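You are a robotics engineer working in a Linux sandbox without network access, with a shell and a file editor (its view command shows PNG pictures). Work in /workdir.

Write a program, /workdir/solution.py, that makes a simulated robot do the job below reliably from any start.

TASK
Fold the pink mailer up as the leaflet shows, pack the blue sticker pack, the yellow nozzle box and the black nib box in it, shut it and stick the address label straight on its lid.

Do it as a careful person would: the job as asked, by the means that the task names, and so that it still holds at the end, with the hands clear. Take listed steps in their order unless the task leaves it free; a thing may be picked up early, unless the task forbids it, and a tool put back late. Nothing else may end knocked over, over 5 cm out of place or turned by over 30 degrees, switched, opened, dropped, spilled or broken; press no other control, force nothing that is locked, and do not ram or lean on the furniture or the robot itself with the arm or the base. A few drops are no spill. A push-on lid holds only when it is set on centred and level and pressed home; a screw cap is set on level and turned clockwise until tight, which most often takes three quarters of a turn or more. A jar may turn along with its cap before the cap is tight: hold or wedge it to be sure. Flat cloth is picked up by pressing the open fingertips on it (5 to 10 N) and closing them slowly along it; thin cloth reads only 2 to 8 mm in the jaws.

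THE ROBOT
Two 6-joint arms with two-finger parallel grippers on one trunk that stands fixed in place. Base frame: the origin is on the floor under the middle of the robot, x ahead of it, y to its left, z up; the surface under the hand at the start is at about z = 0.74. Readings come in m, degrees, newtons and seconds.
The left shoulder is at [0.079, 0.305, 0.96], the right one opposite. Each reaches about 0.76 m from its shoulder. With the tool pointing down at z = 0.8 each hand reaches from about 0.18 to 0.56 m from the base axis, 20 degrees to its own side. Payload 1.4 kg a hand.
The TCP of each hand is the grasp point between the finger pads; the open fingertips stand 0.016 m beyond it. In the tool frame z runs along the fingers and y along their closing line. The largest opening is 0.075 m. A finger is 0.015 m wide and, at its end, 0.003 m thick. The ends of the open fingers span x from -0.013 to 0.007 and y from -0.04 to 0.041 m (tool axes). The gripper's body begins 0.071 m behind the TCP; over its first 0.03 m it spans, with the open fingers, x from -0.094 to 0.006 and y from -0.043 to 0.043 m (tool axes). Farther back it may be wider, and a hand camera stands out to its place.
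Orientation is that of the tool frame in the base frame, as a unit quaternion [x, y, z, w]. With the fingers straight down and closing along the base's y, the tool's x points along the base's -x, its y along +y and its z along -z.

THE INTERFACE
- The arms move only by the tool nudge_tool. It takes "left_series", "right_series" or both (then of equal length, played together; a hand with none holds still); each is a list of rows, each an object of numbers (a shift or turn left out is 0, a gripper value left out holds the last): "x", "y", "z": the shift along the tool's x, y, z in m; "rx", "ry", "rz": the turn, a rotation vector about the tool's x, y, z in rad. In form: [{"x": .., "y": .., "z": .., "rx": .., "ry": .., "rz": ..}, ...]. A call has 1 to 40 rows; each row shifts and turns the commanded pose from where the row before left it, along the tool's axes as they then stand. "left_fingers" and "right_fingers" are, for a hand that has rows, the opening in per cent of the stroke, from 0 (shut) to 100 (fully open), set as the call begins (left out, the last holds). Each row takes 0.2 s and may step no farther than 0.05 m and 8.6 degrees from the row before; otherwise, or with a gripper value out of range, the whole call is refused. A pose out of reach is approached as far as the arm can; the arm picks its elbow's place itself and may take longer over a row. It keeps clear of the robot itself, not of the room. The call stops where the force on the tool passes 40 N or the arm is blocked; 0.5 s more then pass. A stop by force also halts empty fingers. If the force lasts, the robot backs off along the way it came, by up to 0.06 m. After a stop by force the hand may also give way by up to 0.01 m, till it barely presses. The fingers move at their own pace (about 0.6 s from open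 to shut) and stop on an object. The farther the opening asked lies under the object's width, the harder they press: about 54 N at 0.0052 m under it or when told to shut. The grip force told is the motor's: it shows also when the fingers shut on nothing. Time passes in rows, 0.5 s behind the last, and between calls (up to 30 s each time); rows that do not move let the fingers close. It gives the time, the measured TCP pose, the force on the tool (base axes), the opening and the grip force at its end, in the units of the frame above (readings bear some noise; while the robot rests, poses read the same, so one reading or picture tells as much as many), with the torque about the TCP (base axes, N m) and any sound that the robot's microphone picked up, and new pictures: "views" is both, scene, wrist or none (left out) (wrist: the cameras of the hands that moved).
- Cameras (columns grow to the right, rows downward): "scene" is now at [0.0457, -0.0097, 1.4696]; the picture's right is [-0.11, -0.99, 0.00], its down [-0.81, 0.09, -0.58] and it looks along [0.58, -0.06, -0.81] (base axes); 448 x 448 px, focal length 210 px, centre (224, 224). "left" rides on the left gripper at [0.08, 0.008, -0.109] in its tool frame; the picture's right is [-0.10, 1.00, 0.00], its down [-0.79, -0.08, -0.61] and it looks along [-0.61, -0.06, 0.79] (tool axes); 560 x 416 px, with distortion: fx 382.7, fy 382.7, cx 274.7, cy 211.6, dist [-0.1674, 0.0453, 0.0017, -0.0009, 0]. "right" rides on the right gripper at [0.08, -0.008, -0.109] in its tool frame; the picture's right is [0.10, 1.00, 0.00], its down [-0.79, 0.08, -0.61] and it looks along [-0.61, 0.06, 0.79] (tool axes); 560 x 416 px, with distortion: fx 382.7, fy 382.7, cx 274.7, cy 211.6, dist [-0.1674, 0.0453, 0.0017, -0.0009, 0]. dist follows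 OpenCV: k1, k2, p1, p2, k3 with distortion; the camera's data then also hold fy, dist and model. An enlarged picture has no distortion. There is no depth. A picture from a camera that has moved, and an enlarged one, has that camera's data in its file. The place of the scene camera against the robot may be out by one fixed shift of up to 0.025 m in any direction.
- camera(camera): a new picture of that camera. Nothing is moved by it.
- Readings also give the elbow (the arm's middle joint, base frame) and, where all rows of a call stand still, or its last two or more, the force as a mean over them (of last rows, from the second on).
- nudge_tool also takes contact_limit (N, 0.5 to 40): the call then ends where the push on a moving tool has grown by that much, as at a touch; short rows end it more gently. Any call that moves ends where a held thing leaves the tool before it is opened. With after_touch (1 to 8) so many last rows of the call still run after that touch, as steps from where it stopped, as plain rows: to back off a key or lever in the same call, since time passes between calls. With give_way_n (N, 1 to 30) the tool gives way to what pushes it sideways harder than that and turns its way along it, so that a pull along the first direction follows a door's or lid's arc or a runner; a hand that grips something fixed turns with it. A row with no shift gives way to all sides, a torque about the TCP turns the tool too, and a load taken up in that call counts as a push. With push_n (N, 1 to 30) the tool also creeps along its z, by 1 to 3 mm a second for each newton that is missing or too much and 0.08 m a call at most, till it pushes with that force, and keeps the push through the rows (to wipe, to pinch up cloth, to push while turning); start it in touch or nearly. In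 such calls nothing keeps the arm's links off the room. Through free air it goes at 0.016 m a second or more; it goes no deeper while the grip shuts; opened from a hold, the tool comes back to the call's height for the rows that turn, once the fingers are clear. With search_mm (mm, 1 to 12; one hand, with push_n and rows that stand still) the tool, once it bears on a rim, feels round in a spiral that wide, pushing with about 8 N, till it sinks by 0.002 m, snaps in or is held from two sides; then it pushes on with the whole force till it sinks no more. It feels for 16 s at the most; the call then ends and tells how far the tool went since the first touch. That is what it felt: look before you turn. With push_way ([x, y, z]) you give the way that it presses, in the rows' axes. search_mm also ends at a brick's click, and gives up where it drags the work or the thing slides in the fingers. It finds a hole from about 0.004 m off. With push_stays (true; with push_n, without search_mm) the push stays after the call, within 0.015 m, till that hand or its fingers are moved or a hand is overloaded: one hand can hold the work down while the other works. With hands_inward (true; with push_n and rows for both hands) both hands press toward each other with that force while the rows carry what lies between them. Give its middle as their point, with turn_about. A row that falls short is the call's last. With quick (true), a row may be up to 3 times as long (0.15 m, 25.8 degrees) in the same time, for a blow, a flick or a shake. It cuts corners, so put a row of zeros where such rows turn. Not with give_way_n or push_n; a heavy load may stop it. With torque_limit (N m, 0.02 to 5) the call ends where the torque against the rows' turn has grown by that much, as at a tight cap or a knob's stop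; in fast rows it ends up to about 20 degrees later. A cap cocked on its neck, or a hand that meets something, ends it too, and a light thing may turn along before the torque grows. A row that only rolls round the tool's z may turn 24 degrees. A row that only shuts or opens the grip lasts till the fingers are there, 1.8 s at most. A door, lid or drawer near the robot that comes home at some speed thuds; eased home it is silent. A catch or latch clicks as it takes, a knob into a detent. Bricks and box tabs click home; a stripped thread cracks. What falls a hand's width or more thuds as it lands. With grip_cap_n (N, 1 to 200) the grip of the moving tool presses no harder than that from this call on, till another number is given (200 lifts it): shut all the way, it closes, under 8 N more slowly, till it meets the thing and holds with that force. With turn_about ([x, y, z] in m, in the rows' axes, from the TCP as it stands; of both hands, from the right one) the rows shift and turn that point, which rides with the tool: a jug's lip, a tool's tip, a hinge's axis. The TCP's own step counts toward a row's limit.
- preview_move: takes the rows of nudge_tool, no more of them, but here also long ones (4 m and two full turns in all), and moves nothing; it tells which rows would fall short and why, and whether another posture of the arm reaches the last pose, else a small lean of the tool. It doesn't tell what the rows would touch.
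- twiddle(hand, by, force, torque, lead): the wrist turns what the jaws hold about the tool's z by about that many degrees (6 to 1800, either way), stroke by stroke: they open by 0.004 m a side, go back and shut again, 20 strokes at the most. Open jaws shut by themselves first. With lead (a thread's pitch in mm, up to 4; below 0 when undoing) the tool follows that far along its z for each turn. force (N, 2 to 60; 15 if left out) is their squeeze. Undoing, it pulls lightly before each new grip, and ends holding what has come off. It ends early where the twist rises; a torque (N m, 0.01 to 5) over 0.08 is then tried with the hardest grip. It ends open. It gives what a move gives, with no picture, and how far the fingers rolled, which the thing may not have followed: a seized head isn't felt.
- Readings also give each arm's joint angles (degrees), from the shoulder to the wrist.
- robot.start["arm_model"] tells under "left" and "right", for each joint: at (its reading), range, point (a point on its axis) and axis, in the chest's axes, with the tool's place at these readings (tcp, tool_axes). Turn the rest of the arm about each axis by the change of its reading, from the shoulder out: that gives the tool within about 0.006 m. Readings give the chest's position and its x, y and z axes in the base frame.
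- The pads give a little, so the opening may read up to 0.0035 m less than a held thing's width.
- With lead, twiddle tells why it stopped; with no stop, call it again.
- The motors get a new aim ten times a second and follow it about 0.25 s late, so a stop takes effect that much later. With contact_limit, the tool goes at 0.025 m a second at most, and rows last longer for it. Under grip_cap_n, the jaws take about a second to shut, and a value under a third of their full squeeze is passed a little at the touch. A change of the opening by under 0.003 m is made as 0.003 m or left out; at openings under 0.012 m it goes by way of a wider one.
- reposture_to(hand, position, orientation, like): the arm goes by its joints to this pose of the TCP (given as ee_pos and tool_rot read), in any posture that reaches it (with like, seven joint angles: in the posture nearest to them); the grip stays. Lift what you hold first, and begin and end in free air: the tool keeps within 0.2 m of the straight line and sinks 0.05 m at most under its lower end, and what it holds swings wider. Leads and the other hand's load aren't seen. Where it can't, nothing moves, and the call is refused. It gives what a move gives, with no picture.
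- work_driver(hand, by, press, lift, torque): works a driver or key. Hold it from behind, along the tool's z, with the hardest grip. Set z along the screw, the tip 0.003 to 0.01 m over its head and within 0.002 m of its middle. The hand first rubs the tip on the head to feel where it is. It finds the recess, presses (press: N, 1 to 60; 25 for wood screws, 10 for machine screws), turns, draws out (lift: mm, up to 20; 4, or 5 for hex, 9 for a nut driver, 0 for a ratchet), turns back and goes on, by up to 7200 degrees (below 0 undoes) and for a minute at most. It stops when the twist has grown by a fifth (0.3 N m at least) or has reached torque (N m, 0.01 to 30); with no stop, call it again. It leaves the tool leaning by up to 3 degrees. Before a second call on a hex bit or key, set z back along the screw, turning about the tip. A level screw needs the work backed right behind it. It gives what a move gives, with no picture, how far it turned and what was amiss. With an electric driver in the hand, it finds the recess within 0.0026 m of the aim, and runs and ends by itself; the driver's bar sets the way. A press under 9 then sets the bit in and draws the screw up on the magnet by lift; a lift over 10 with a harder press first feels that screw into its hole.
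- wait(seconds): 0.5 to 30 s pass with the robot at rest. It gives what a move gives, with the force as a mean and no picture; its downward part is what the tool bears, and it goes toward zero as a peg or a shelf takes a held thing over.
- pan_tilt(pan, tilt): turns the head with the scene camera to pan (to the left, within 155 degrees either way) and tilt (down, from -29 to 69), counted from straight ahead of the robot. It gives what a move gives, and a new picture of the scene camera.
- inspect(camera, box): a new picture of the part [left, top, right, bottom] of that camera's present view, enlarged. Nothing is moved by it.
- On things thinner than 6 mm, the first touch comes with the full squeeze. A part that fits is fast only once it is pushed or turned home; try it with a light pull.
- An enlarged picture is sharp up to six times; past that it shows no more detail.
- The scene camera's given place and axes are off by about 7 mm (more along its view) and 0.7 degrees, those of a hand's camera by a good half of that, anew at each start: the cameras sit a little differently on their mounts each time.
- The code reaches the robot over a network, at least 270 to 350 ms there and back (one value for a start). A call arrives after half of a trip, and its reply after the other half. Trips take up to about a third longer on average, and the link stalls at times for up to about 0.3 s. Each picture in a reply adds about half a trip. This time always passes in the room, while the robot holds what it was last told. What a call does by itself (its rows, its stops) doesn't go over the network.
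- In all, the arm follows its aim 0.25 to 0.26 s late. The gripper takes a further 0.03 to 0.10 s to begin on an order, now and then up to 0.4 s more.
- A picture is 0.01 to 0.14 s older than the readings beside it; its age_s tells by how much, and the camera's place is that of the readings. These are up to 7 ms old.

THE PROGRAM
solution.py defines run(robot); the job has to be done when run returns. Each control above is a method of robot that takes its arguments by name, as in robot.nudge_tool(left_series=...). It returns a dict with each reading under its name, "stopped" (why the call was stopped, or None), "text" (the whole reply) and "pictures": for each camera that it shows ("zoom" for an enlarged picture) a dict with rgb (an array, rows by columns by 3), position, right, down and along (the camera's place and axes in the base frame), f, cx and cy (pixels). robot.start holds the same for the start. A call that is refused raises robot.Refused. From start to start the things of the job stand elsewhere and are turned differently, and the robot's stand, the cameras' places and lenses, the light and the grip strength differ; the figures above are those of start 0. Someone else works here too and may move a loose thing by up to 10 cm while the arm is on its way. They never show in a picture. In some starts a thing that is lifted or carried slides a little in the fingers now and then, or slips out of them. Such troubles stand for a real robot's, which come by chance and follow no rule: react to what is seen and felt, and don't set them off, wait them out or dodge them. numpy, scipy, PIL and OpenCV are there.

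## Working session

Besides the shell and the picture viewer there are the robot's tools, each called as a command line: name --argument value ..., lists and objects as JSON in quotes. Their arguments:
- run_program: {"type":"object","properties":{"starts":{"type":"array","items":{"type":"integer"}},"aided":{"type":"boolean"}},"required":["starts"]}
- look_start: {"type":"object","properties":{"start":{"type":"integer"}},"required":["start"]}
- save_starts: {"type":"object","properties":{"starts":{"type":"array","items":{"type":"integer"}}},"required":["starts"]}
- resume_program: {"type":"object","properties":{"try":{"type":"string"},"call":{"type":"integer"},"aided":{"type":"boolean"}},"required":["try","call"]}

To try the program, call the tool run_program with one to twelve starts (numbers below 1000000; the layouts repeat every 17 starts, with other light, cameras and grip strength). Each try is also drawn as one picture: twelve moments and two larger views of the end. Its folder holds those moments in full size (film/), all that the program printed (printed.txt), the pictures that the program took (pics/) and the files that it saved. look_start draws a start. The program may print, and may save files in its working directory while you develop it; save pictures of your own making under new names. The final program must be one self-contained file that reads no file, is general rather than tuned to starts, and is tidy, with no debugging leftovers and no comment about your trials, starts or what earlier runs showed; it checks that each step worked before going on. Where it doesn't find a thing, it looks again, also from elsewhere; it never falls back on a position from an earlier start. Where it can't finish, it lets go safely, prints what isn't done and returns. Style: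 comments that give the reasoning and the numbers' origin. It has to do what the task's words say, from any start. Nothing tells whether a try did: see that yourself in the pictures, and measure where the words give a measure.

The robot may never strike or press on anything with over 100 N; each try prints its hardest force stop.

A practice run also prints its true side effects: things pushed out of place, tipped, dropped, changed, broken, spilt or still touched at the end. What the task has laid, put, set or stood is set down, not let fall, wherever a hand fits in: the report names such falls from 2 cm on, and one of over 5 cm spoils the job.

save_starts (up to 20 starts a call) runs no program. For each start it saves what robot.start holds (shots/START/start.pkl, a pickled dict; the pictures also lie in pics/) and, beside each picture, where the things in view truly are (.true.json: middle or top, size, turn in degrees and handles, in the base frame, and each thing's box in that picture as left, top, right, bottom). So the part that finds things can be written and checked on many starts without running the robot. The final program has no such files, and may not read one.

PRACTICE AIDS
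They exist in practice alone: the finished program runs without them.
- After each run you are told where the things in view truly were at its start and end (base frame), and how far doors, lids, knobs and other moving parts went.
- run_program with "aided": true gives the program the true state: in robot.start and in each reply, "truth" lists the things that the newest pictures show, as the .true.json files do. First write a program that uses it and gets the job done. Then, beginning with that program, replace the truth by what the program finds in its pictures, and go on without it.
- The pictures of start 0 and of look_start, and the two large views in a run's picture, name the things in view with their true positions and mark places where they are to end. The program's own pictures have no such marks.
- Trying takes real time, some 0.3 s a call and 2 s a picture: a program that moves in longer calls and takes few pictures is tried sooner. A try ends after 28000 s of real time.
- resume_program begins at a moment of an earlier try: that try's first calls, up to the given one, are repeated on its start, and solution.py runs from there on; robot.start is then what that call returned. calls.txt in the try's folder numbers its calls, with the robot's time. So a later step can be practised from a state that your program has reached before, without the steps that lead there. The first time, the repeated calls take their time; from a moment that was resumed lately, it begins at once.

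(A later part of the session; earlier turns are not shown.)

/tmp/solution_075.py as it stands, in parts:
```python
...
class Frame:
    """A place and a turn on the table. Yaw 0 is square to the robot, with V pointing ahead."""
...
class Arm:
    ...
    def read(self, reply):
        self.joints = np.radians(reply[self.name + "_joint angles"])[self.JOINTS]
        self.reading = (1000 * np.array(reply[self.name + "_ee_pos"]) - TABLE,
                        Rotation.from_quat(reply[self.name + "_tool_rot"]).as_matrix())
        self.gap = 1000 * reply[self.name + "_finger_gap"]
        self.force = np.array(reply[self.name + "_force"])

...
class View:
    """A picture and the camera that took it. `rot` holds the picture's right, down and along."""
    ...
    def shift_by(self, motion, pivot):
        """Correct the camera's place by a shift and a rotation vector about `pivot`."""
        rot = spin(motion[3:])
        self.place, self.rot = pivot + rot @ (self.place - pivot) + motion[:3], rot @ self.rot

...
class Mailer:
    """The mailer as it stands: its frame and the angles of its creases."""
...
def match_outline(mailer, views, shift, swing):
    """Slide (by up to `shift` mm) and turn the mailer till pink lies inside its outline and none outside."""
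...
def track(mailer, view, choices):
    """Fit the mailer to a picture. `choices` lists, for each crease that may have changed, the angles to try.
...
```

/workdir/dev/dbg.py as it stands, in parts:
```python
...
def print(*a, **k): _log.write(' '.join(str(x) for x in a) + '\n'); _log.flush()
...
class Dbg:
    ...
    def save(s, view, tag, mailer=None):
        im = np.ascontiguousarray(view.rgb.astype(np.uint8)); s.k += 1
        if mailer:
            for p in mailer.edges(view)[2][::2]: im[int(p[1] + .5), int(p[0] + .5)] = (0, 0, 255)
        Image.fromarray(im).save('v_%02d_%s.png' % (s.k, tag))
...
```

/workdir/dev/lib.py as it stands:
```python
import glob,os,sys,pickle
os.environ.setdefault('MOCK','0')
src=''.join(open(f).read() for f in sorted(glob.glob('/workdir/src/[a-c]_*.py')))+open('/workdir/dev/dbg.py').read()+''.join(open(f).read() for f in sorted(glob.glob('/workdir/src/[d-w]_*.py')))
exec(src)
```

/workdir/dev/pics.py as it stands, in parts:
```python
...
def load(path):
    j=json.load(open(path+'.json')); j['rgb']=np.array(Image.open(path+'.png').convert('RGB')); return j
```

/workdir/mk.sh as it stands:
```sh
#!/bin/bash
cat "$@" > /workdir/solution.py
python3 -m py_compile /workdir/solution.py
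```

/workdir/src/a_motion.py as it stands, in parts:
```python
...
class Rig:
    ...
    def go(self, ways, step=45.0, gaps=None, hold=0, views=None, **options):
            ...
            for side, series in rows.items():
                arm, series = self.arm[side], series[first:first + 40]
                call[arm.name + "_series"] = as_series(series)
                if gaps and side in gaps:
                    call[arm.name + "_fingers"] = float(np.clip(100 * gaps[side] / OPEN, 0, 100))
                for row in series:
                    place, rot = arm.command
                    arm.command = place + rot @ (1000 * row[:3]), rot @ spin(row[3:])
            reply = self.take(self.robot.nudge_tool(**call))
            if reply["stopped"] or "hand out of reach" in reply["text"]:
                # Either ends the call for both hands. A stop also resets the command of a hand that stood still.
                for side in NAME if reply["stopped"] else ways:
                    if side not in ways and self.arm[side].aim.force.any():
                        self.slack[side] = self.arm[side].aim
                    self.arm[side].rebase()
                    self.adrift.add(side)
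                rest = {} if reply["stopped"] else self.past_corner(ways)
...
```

View /tmp/m4.png

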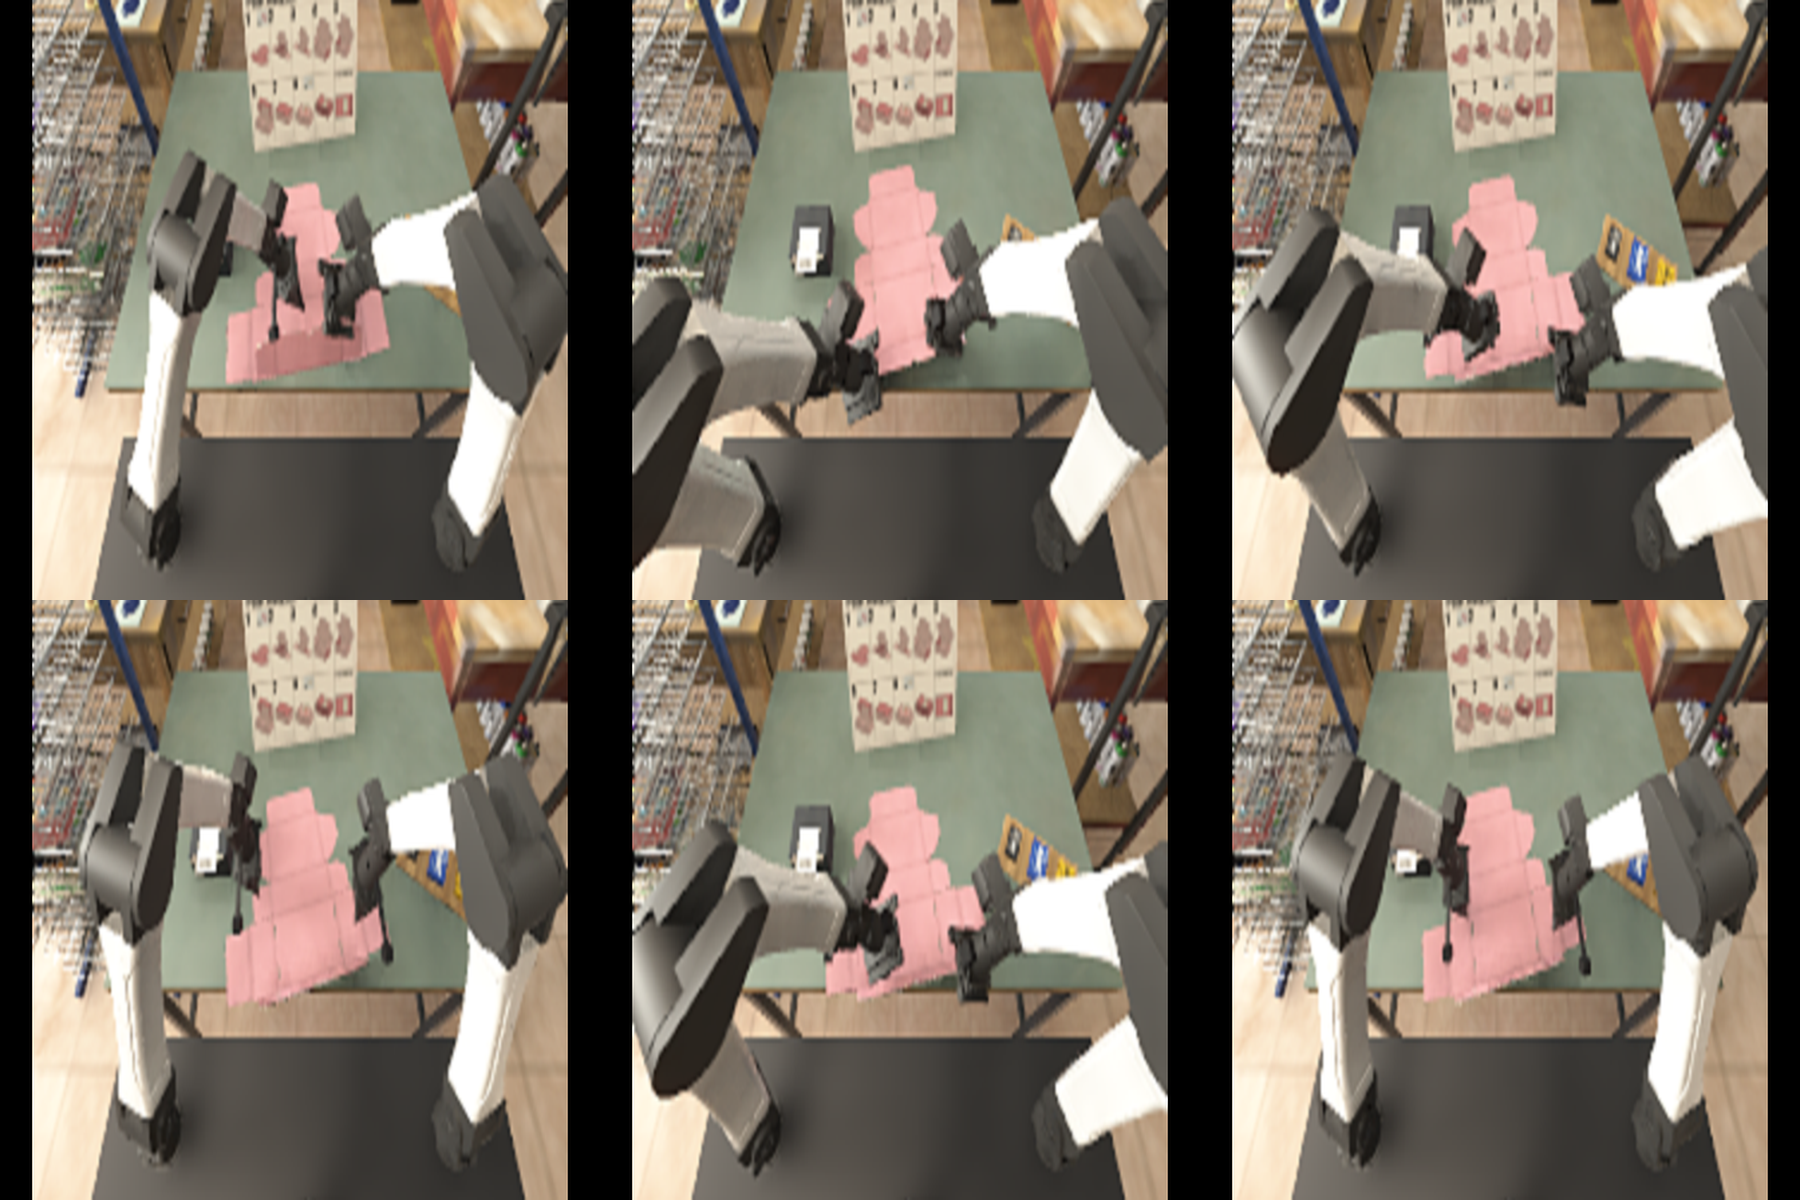

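```bash
cd /workdir; cat b.sh dev/x5.py; grep -n "def track" -A48 src/c_eyes.py; grep -n "def st\b" -A28 dev/lib.py; grep -n "def run" -A60 dev/lib.py | head -90
```

```text
#!/bin/bash
cd /workdir; ./mk.sh src/a_*.py src/b_*.py src/c_*.py dev/dbg.py src/[d-w]_*.py dev/$1.py
class DJob(Job,Dbg):
    def __init__(s,robot):
        spy=Spy(robot); s.setup(spy); Job.__init__(s,spy); s.hint({})
        if MOCK: s.use_prior(); s.box=Frame(*MOCK_BOX); s.find_mailer=s.park
STOP=os.environ.get('STOP') or 'xx'
def run(robot):
    j=DJob(robot); done=j.restore()
    try:
        for name,f in j.steps():
            if done:
                if name==done: done=None
                continue
            if MOCK: print(name)
            f(); j.mark(name)
            if STOP in name: break
    except Failed as e: print('FAILED',e)
    except Exception:
        import traceback; print(traceback.format_exc())
    j.spy.dump()
244:def track(mailer, view, choices):
245-    """Fit the mailer to a picture. `choices` lists, for each crease that may have changed, the angles to try.
246-
247-    Returns the mailer and the share of its edges that were found where they should be.
248-    """
249-    # The back wall only stands once the sides are locked; from then on only the lid and its flaps can move.
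250-    loose = [crease for crease in mailer.angles if mailer.angles.get("back", 0) < 80 or "lid" in lineage(crease)]
251-    mailer = fit_mailer(mailer, [view], (0, 0), 15, dict.fromkeys(loose, 8), (12, 8, 5, 3))[0]
252-    for crease, angles in choices.items():
253-        mailer = max((Mailer(mailer.box, {**mailer.angles, crease: angle}) for angle in angles),
254-                     key=lambda guess: agreement(guess, view, crease))
255-    mailer, _, counts = fit_mailer(mailer, [view], (0, 0), 10, dict.fromkeys(loose, 4), (6, 4, 3, 2))
256-    found, expected = np.sum([(0, 1), *counts.values()], 0)
257-    return mailer, found / expected
258-
259-
260-def find_blank(view):
261-    """The flat blank anywhere on the table, by laying its shape over a plan of the pink areas."""
262-    scale, corner = 5, (-150, -800)
263-    card = view.plan(view.card, CARD, corner, (1300, 1600), scale)
264-    best = (0.0, None)
265-    for yaw in range(-180, 180, 4):
266-        shape = np.zeros((141, 141), np.float32)
267-        for _, _, _, outline in PANELS.values():
268-            cv2.fillConvexPoly(shape, np.rint(Frame(0, 0, yaw).world(outline)[:, 1::-1] / scale + 70).astype(int), 1)
269-        shape = 2 * shape - cv2.dilate(shape, np.ones((9, 9)))
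270-        score, (column, row) = cv2.minMaxLoc(cv2.matchTemplate(card, shape, cv2.TM_CCORR))[1::2]
271-        if score > best[0]:
272-            best = score, Frame(corner[0] + scale * (row + 70), corner[1] + scale * (column + 70), yaw)
273-    # In full view the blank and the table around it score about 6000.
274-    return best[1] if best[0] > 2000 else None
275-
276-
277-class HandView(View):
278-    """A hand camera's picture, placed by the arm's calibration instead of its bare readings."""
279-
280-    def __init__(self, picture, arm):
281-        super().__init__(picture)
282-        self.arm, self.joints, self.reading, self.gap = arm, arm.joints, arm.reading, arm.gap
283-        self.on_tool = (self.place - arm.reading[0]) @ arm.reading[1], arm.reading[1].T @ self.rot
284-        self.seat()
285-
286-    def seat(self):
287-        self.tool = place, rot = self.arm.true_pose(self.joints, self.reading)
288-        self.place = place + rot @ (self.on_tool[0] + self.arm.mount[:3]) + self.arm.longer * Z
289-        self.rot = rot @ spin(self.arm.mount[3:]) @ self.on_tool[1]
290-
291-    def tips(self):
292-        """The pixels at which the front corners of the two fingertips should be."""
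```

```bash
cd /workdir; sed -i "s/or 'xx'/or 'left front ear'/" dev/x5.py; ./b.sh x5; sed -i "s/or 'left front ear'/or 'xx'/" dev/x5.py; grep -n "^STOP" solution.py
```

```text
1992:STOP=os.environ.get('STOP') or 'left front ear'
```

run_program --starts '[246,250]' --aided true

```text
start 246: the program ran to its end; ended at 169 s after 71 calls; force stops 0; side effects: none; picture: runs/076_start246/film.png
truly, at the start (base frame, m): pink mailer middle [0.434, -0.065, 0.741], turned -124.0 degrees; blue sticker pack middle [0.483, -0.454, 0.756], turned 150.0 degrees; pink mailer inside top [0.437, -0.067, 0.743], turned -124.0 degrees; yellow nozzle box middle [0.441, -0.528, 0.756], turned 150.0 degrees; black nib box middle [0.525, -0.38, 0.756], turned 150.0 degrees; address label middle [0.472, 0.309, 0.815], turned -88.0 degrees; label feeder middle [0.51, 0.311, 0.777], turned -88.0 degrees; pink mailer left front ear middle [0.423, 0.096, 0.741], turned to -0.0 degrees (shut 90.0, open 0.0); order goods board middle [0.483, -0.454, 0.744], turned 150.0 degrees; pink mailer right inner wall middle [0.314, -0.245, 0.741], turned to 0.0 degrees (shut 90.0, open 0.0); pink mailer left inner wall middle [0.554, 0.115, 0.741], turned to 0.0 degrees (shut 90.0, open 0.0); pink mailer right wall top middle [0.335, -0.213, 0.741], turned to 0.0 degrees (shut 90.0, open 0.0); pink mailer left wall top middle [0.532, 0.083, 0.741], turned to 0.0 degrees (shut 90.0, open 0.0); pink mailer left outer wall middle [0.511, 0.051, 0.741], turned to 0.0 degrees (shut 90.0, open 0.0); pink mailer front wall middle [0.351, -0.01, 0.741], turned to 0.0 degrees (shut 90.0, open 0.0)
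truly, at the end (base frame, m): pink mailer middle [0.357, -0.005, 0.742], turned -84.0 degrees; blue sticker pack middle [0.483, -0.454, 0.756], turned 150.0 degrees; pink mailer inside top [0.361, -0.004, 0.743], turned -84.0 degrees; yellow nozzle box middle [0.441, -0.528, 0.756], turned 150.0 degrees; black nib box middle [0.525, -0.38, 0.756], turned 150.0 degrees; address label middle [0.472, 0.309, 0.815], turned -88.0 degrees; order goods board middle [0.483, -0.454, 0.744], turned 150.0 degrees; pink mailer right inner wall middle [0.378, -0.22, 0.742], turned to -0.0 degrees (shut 90.0, open 0.0); pink mailer left inner wall middle [0.336, 0.211, 0.742], turned to -0.0 degrees (shut 90.0, open 0.0); label feeder middle [0.51, 0.311, 0.777], turned -88.0 degrees; pink mailer right wall top middle [0.374, -0.182, 0.742], turned to 0.8 degrees (shut 90.0, open 0.0); pink mailer right front ear middle [0.3, -0.14, 0.775], turned to -1.0 degrees (shut 90.0, open 0.0); pink mailer left wall top middle [0.339, 0.172, 0.742], turned to 0.5 degrees (shut 90.0, open 0.0)
truly, parts that move: pink mailer left front ear turns from 90 (shut) to 0 (open) degrees: -0 at the start, -6.1 to 172 on the way, 95 at the end; pink mailer right inner wall turns from 90 (shut) to 0 (open) degrees: 0 at the start, 0 to 0 on the way, -0 at the end; pink mailer left inner wall turns from 90 (shut) to 0 (open) degrees: 0 at the start, 0 to 0 on the way, -0 at the end; pink mailer right wall top turns from 90 (shut) to 0 (open) degrees: 0 at the start, 0 to 0.9 on the way, 0.8 at the end; pink mailer left wall top turns from 90 (shut) to 0 (open) degrees: 0 at the start, 0 to 0.5 on the way, 0.5 at the end; pink mailer left outer wall turns from 90 (shut) to 0 (open) degrees: 0 at the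 start, 0 to 0.1 on the way, 0.1 at the end; pink mailer front wall turns from 90 (shut) to 0 (open) degrees: 0 at the start, 0 to 138 on the way, 80.8 at the end; pink mailer right back ear turns from 90 (shut) to 0 (open) degrees: 0 at the start, 0 to 0.1 on the way, 0.1 at the end

start 250: the program ran to its end; ended at 151 s after 58 calls; force stops 0; side effects: none; picture: runs/076_start250/film.png
truly, at the start (base frame, m): pink mailer middle [0.398, 0.026, 0.741], turned -108.0 degrees; blue sticker pack middle [0.416, -0.396, 0.756], turned -5.0 degrees; pink mailer inside top [0.402, 0.024, 0.743], turned -108.0 degrees; yellow nozzle box middle [0.423, -0.312, 0.756], turned -5.0 degrees; black nib box middle [0.408, -0.481, 0.756], turned -5.0 degrees; address label middle [0.473, 0.385, 0.815], turned -118.0 degrees; label feeder middle [0.507, 0.368, 0.777], turned -118.0 degrees; pink mailer right inner wall middle [0.332, -0.18, 0.741], turned to 0.0 degrees (shut 90.0, open 0.0); pink mailer right wall top middle [0.344, -0.144, 0.741], turned to 0.0 degrees (shut 90.0, open 0.0); pink mailer left front ear middle [0.343, 0.178, 0.741], turned to -0.0 degrees (shut 90.0, open 0.0); pink mailer right outer wall middle [0.356, -0.107, 0.741], turned to 0.0 degrees (shut 90.0, open 0.0); pink mailer left inner wall middle [0.463, 0.232, 0.741], turned to 0.0 degrees (shut 90.0, open 0.0); order goods board middle [0.416, -0.396, 0.744], turned -5.0 degrees; pink mailer right front ear middle [0.265, -0.068, 0.741], turned to -0.0 degrees (shut 90.0, open 0.0); pink mailer left wall top middle [0.452, 0.195, 0.741], turned to 0.0 degrees (shut 90.0, open 0.0); pink mailer right back ear middle [0.452, -0.127, 0.741], turned to 0.0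 degrees (shut 90.0, open 0.0)
truly, at the end (base frame, m): pink mailer middle [0.362, -0.003, 0.741], turned -95.0 degrees; blue sticker pack middle [0.416, -0.396, 0.756], turned -5.0 degrees; pink mailer inside top [0.366, -0.003, 0.743], turned -95.0 degrees; yellow nozzle box middle [0.423, -0.312, 0.756], turned -5.0 degrees; black nib box middle [0.408, -0.481, 0.756], turned -5.0 degrees; address label middle [0.473, 0.385, 0.815], turned -118.0 degrees; order goods board middle [0.416, -0.396, 0.744], turned -5.0 degrees; label feeder middle [0.507, 0.368, 0.777], turned -118.0 degrees; pink mailer right inner wall middle [0.342, -0.218, 0.742], turned to -0.0 degrees (shut 90.0, open 0.0); pink mailer left inner wall middle [0.383, 0.213, 0.742], turned to -0.0 degrees (shut 90.0, open 0.0); pink mailer right wall top middle [0.345, -0.18, 0.742], turned to 0.2 degrees (shut 90.0, open 0.0); pink mailer left wall top middle [0.379, 0.175, 0.742], turned to 0.7 degrees (shut 90.0, open 0.0); pink mailer right front ear middle [0.28, -0.124, 0.775], turned to -1.0 degrees (shut 90.0, open 0.0)
truly, parts that move: pink mailer right inner wall turns from 90 (shut) to 0 (open) degrees: 0 at the start, 0 to 0 on the way, -0 at the end; pink mailer right wall top turns from 90 (shut) to 0 (open) degrees: 0 at the start, 0 to 0.3 on the way, 0.2 at the end; pink mailer left front ear turns from 90 (shut) to 0 (open) degrees: -0 at the start, -6.2 to 172 on the way, 95.2 at the end; pink mailer right outer wall turns from 90 (shut) to 0 (open) degrees: 0 at the start, 0 to 0.1 on the way, 0 at the end; pink mailer left inner wall turns from 90 (shut) to 0 (open) degrees: 0 at the start, 0 to 0 on the way, -0 at the end; pink mailer right front ear turns from 90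 (shut) to 0 (open) degrees: -0 at the start, -6.2 to 0.1 on the way, -1 at the end; pink mailer left wall top turns from 90 (shut) to 0 (open) degrees: 0 at the start, 0 to 0.9 on the way, 0.7 at the end; pink mailer right back ear turns from 90 (shut) to 0 (open) degrees: 0 at the start, 0 to 0 on the way, 0 at the end
```

```bash
cd /workdir; cut -c1-170 runs/076_start246/log.txt; cut -c1-170 runs/076_start250/log.txt | tail -22; cat runs/076_start246/calls.txt | cut -d' ' -f1,2,4 | sed 's/nudge_tool/n/' | paste -sd'|'
```

```text
cal [0.4 1.2 2.5 1.6 1.7 1.6 0.3 1.4 1.  1.8 0.7 1.4] 
  [ 0.9  0.6 -0.2 -3.5  0.9 -2.3] [-3.8 -2.2  2.8] [-3.2  3.3  7.2] 
  [-0.8 -0.4  0.4 -0.6  1.1 -2.1] [2.3 1.6 1.5] [ 2.5 -1.3  2.1]
gauge [ 8.3 -8.3  0. ] -0.4 scene [10.1 20.6  5.8] [-0.4 -0.2 -0.9]
    [14] addr [484. 298.] 2 s0.76 err [-2.  -1.5] -0.4
    [16] blue [ 487. -462.] 150 s0.98 err [-0.2 -2. ] -0.4
    [18] yell [ 444. -536.] 150 s0.92 err [ 0.1 -1.8] -0.4
    [20] blac [ 529. -388.] 150 s0.76 err [ 0.7 -2.1] -0.4
== find the things: call 20 t=26
station (array([ 272., -664.]), array([1072.,  592.])) [366. -16.   0.] 4
longer -1.7 0.5
  !! 23 left short: row 18 (row 18: the arm would meet the robot's body; short by 0.004 m and 0.0 degrees)
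  !! 24 left short: row 1 (row 1: the arm would meet the robot's body; short by 0.01 m and 2.0 degrees)
  !! 25 left short: row 1 (row 1: the arm would meet the robot's body; short by 0.009 m and 1.0 degrees)
  !! 26 left short: row 1 (row 1: the arm would meet the robot's body; short by 0.004 m and 0.0 degrees)
[33]look 
    seen [357.  -2.] y5.0 moved [-14.  -8.] share 0.89
longer -1.2 1.4
[41]look 
    seen [361. -11.] y4.8 moved [-5. -5.] share 0.88
== lay the blank out: call 41 t=76
[43]press r(1,-102,-1.9)F(-2,-7,29)g74 
[44]shut r(1,-101,-1.1)F(-1,-7,28)g71 
[45]35 r(3,-65,3.8)F(-2,1,24)g67 fW=33
[47]rest fW=10
[49]look 
    seen [362. -11.] y4.8 moved [-0.  1.] share 0.89 front:12
[50]hop 
[52]hold l(-2,25,-1.4)F(-1,-0,21)g0 
[55]45 r(70,-115,36.8)F(1,-8,-2)g64 l(-4,22,-2.6)F(-2,3,21)g0 fW=39
[56]78 r(69,-73,57.6)F(2,-8,-0)g63 l(-4,22,-2.6)F(-3,3,22)g0 fW=81
[57]128 r(68,-32,42.2)F(-1,-5,3)g64 l(-4,22,-2.6)F(-2,3,20)g0 fW=130
[58]flat r(69,-28,37.4)F(0,-5,8)g63 l(-3,22,-2.6)F(-2,2,22)g0 Lfe=-6 Rfe=-6 fW=138
[59]rest r(68,-92,95.5)F(1,0,-3)g63 Lfe=-1 Rfe=-1 fW=80
[62]look 
    seen [362. -12.] y4.9 moved [ 1. -0.] share 0.86 front:79
== fold the front wall: call 62 t=142
[64]wallheld r(66,-64,50.3)F(1,-2,1)g3 fW=90
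[65]swept l(-70,-50,41.1)F(0,3,-1)g52 r(67,-61,50.5)F(1,1,2)g3 Lfe=163 |1,5 y-0 t0
[66]clamped l(-64,-60,42.9)F(-2,-3,0)g8 r(66,-61,50.5)F(1,-1,0)g3 Lfe=172 |1,4 y-0 t0
[69]ear l(-64,-61,99.3)F(-0,1,-1)g52 Lfe=95 fW=81 |1,4 y1 t0
[71]look 
    seen [366. -12.] y4.8 moved [0. 4.] share 0.86 front earL:95
== fold the left front ear: call 71 t=168
[31]shut r(1,-102,1.6)F(0,-1,21)g60  |0,-4 y1 t0
[32]35 r(1,-71,3.7)F(-2,1,20)g59 fW=34 |0,-4 y1 t0
[34]rest fW=11 |0,-4 y1 t0
[36]look 
    seen [365.  -4.] y-5.2 moved [ 0. -3.] share 0.89 front:10
[37]hop 
[39]hold l(1,23,0.1)F(-0,-1,20)g0 
[42]45 r(69,-116,38.7)F(1,-8,-1)g64 l(1,19,-0.8)F(-2,3,20)g0 fW=40
[43]78 r(69,-78,58.7)F(2,-6,2)g63 l(1,19,-0.8)F(-2,3,21)g0 fW=78
[44]128 r(68,-31,44.1)F(-1,-6,4)g63 l(1,19,-0.8)F(-1,3,20)g0 fW=131
[45]flat r(68,-27,39.1)F(2,-5,8)g63 l(1,19,-0.8)F(-1,4,21)g0 Lfe=-6 Rfe=-6 fW=138
[46]rest r(70,-90,97.4)F(-0,0,-2)g63 Lfe=-1 Rfe=-1 fW=81
[49]look 
    seen [365.  -5.] y-5.1 moved [1. 0.] share 0.75 front:81
== fold the front wall: call 49 t=124
[51]wallheld r(67,-64,50.2)F(0,-0,3)g3 fW=90 |1,2 y1 t0
[52]swept l(-68,-50,41.6)F(1,5,-2)g52 r(67,-63,50.4)F(0,2,0)g3 Lfe=165 |2,4 y-0 t0
[53]clamped l(-62,-60,43.3)F(-1,5,2)g8 r(67,-64,50.3)F(-0,1,0)g3 Lfe=172 |2,3 y-0 t0
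[56]ear l(-65,-63,99.6)F(0,-0,-2)g52 Lfe=95 fW=81 |2,3 y1 t0
[58]look 
    seen [368.  -6.] y-5.4 moved [1. 3.] share 0.79 front earL:95
== fold the left front ear: call 58 t=150
1 0.9 n|2 2.9 n|3 4.3 pan_tilt|4 8.2 n|5 10.8 n|6 13.6 n|7 16.5 n|8 19.5 n|9 21.6 n|10 25.6 n|11 25.9 camera|12 30.8 inspect|13 31.4 inspect|14 31.9 inspect|15 32.5 inspect|16 33.0 inspect|17 33.5 inspect|18 34.0 inspect|19 34.5 inspect|20 35.0 inspect|21 40.6 n|22 42.7 n|23 47.1 n|24 48.1 n|25 49.1 n|26 50.2 n|27 51.8 n|28 53.0 n|29 54.0 reposture_to|30 55.2 n|31 56.4 reposture_to|32 59.6 n|33 59.9 inspect|34 64.0 n|35 66.0 n|36 68.0 n|37 69.2 n|38 70.4 n|39 73.1 n|40 76.5 n|41 76.8 inspect|42 82.0 n|43 84.6 n|44 91.6 n|45 96.8 n|46 99.0 n|47 101.0 n|48 104.9 n|49 105.2 inspect|50 113.2 n|51 114.7 n|52 116.6 n|53 117.6 n|54 119.0 n|55 121.8 n|56 123.8 n|57 126.3 n|58 133.3 n|59 135.7 n|60 137.7 n|61 142.2 n|62 142.5 inspect|63 148.1 n|64 151.1 n|65 154.9 n|66 158.5 n|67 160.3 n|68 161.7 n|69 163.8 n|70 168.0 n|71 168.3 inspect
```

```bash
cd /workdir; ls runs/076_start246/film; python3 - <<'E'
from PIL import Image
import glob
a=sorted(glob.glob('/workdir/runs/075_start246/film/*')); b=sorted(glob.glob('/workdir/runs/076_start246/film/*'))
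out=Image.new('RGB',(1800,1200))
for k,f in enumerate([a[5],a[6],a[7],b[8],b[9],b[10]]):
    im=Image.open(f).convert('RGB')
    out.paste(im.crop((230,140,390,300)).resize((600,600),Image.BICUBIC),(600*(k%3),600*(k//3)))
out.save('/tmp/m4.png')
E
cat > /tmp/fit246.py <<'E'
import sys,glob,numpy as np
sys.path.insert(0,'/workdir/dev'); import pics
exec(open('/tmp/solution_075.py').read())
np.set_printoptions(precision=1,suppress=True)
err=np.r_[10.1,20.6,5.8,np.radians([-0.4,-0.2,-0.9])]
d='/workdir/runs/075_start246/pics/'
box=Frame(366,-16,4); ang={}
for n,ch,pre in (('035',(),{}),('045',(),{}),('057',('front',),{'front':15}),('075',('front',),{'front':81}),('086',(('front ear',-1),),{('front ear',-1):95}),('096',(),{}),('107',(('front ear',1),),{('front ear',1):95}),('117',(),{}),('125',(),{}),('134',(),{}),('143',(),{})):
    v=View(pics.load(d+n+'_zoom')); v.shift_by(err,v.place)
    ang={**ang,**pre}
    if not ch and n>'050': box=Frame(366,-16,4)
    m,sh=track(match_outline(Mailer(box,ang),[v],25,10),v,{c:range(0,111,5) for c in ch})
    box,ang=m.box,m.angles
    print(n,box.origin,round(box.yaw,1),round(sh,2),{k:round(a) for k,a in ang.items()})
E
python3 /tmp/fit246.py
```

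```text
00_0s.png
01_11s.png
02_22s.png
03_31s.png
04_47s.png
05_60s.png
06_82s.png
07_97s.png
08_113s.png
09_133s.png
10_151s.png
11_169s.png
035 [358.5  -6.    0. ] 4.2 0.89 {}
045 [361.7 -13.5   0. ] 5.2 0.89 {}
057 [361.8 -13.5   0. ] 5.1 0.89 {'front': 13}
075 [363.  -13.8   0. ] 6.1 0.86 {'front': 79}
086 [416.2 -15.9   0. ] 8.9 0.8 {'front': 72, ('front ear', -1): 105}
096 [365.2 -13.4   0. ] 5.2 0.74 {'front': 64, ('front ear', -1): 105}
107 [384.7  26.7   0. ] 16.8 0.76 {'front': 60, ('front ear', -1): 105, ('front ear', 1): 0}
117 [347.6 -14.7   0. ] 11.3 0.74 {'front': 62, ('front ear', -1): 105, ('front ear', 1): -1}
125 [347.7 -14.7   0. ] 11.3 0.74 {'front': 62, ('front ear', -1): 105, ('front ear', 1): 2}
134 [347.8 -14.6   0. ] 11.3 0.72 {'front': 62, ('front ear', -1): 105, ('front ear', 1): 2}
143 [350.5 -14.3   0. ] 10.5 0.72 {'front': 62, ('front ear', -1): 105, ('front ear', 1): 2}
```

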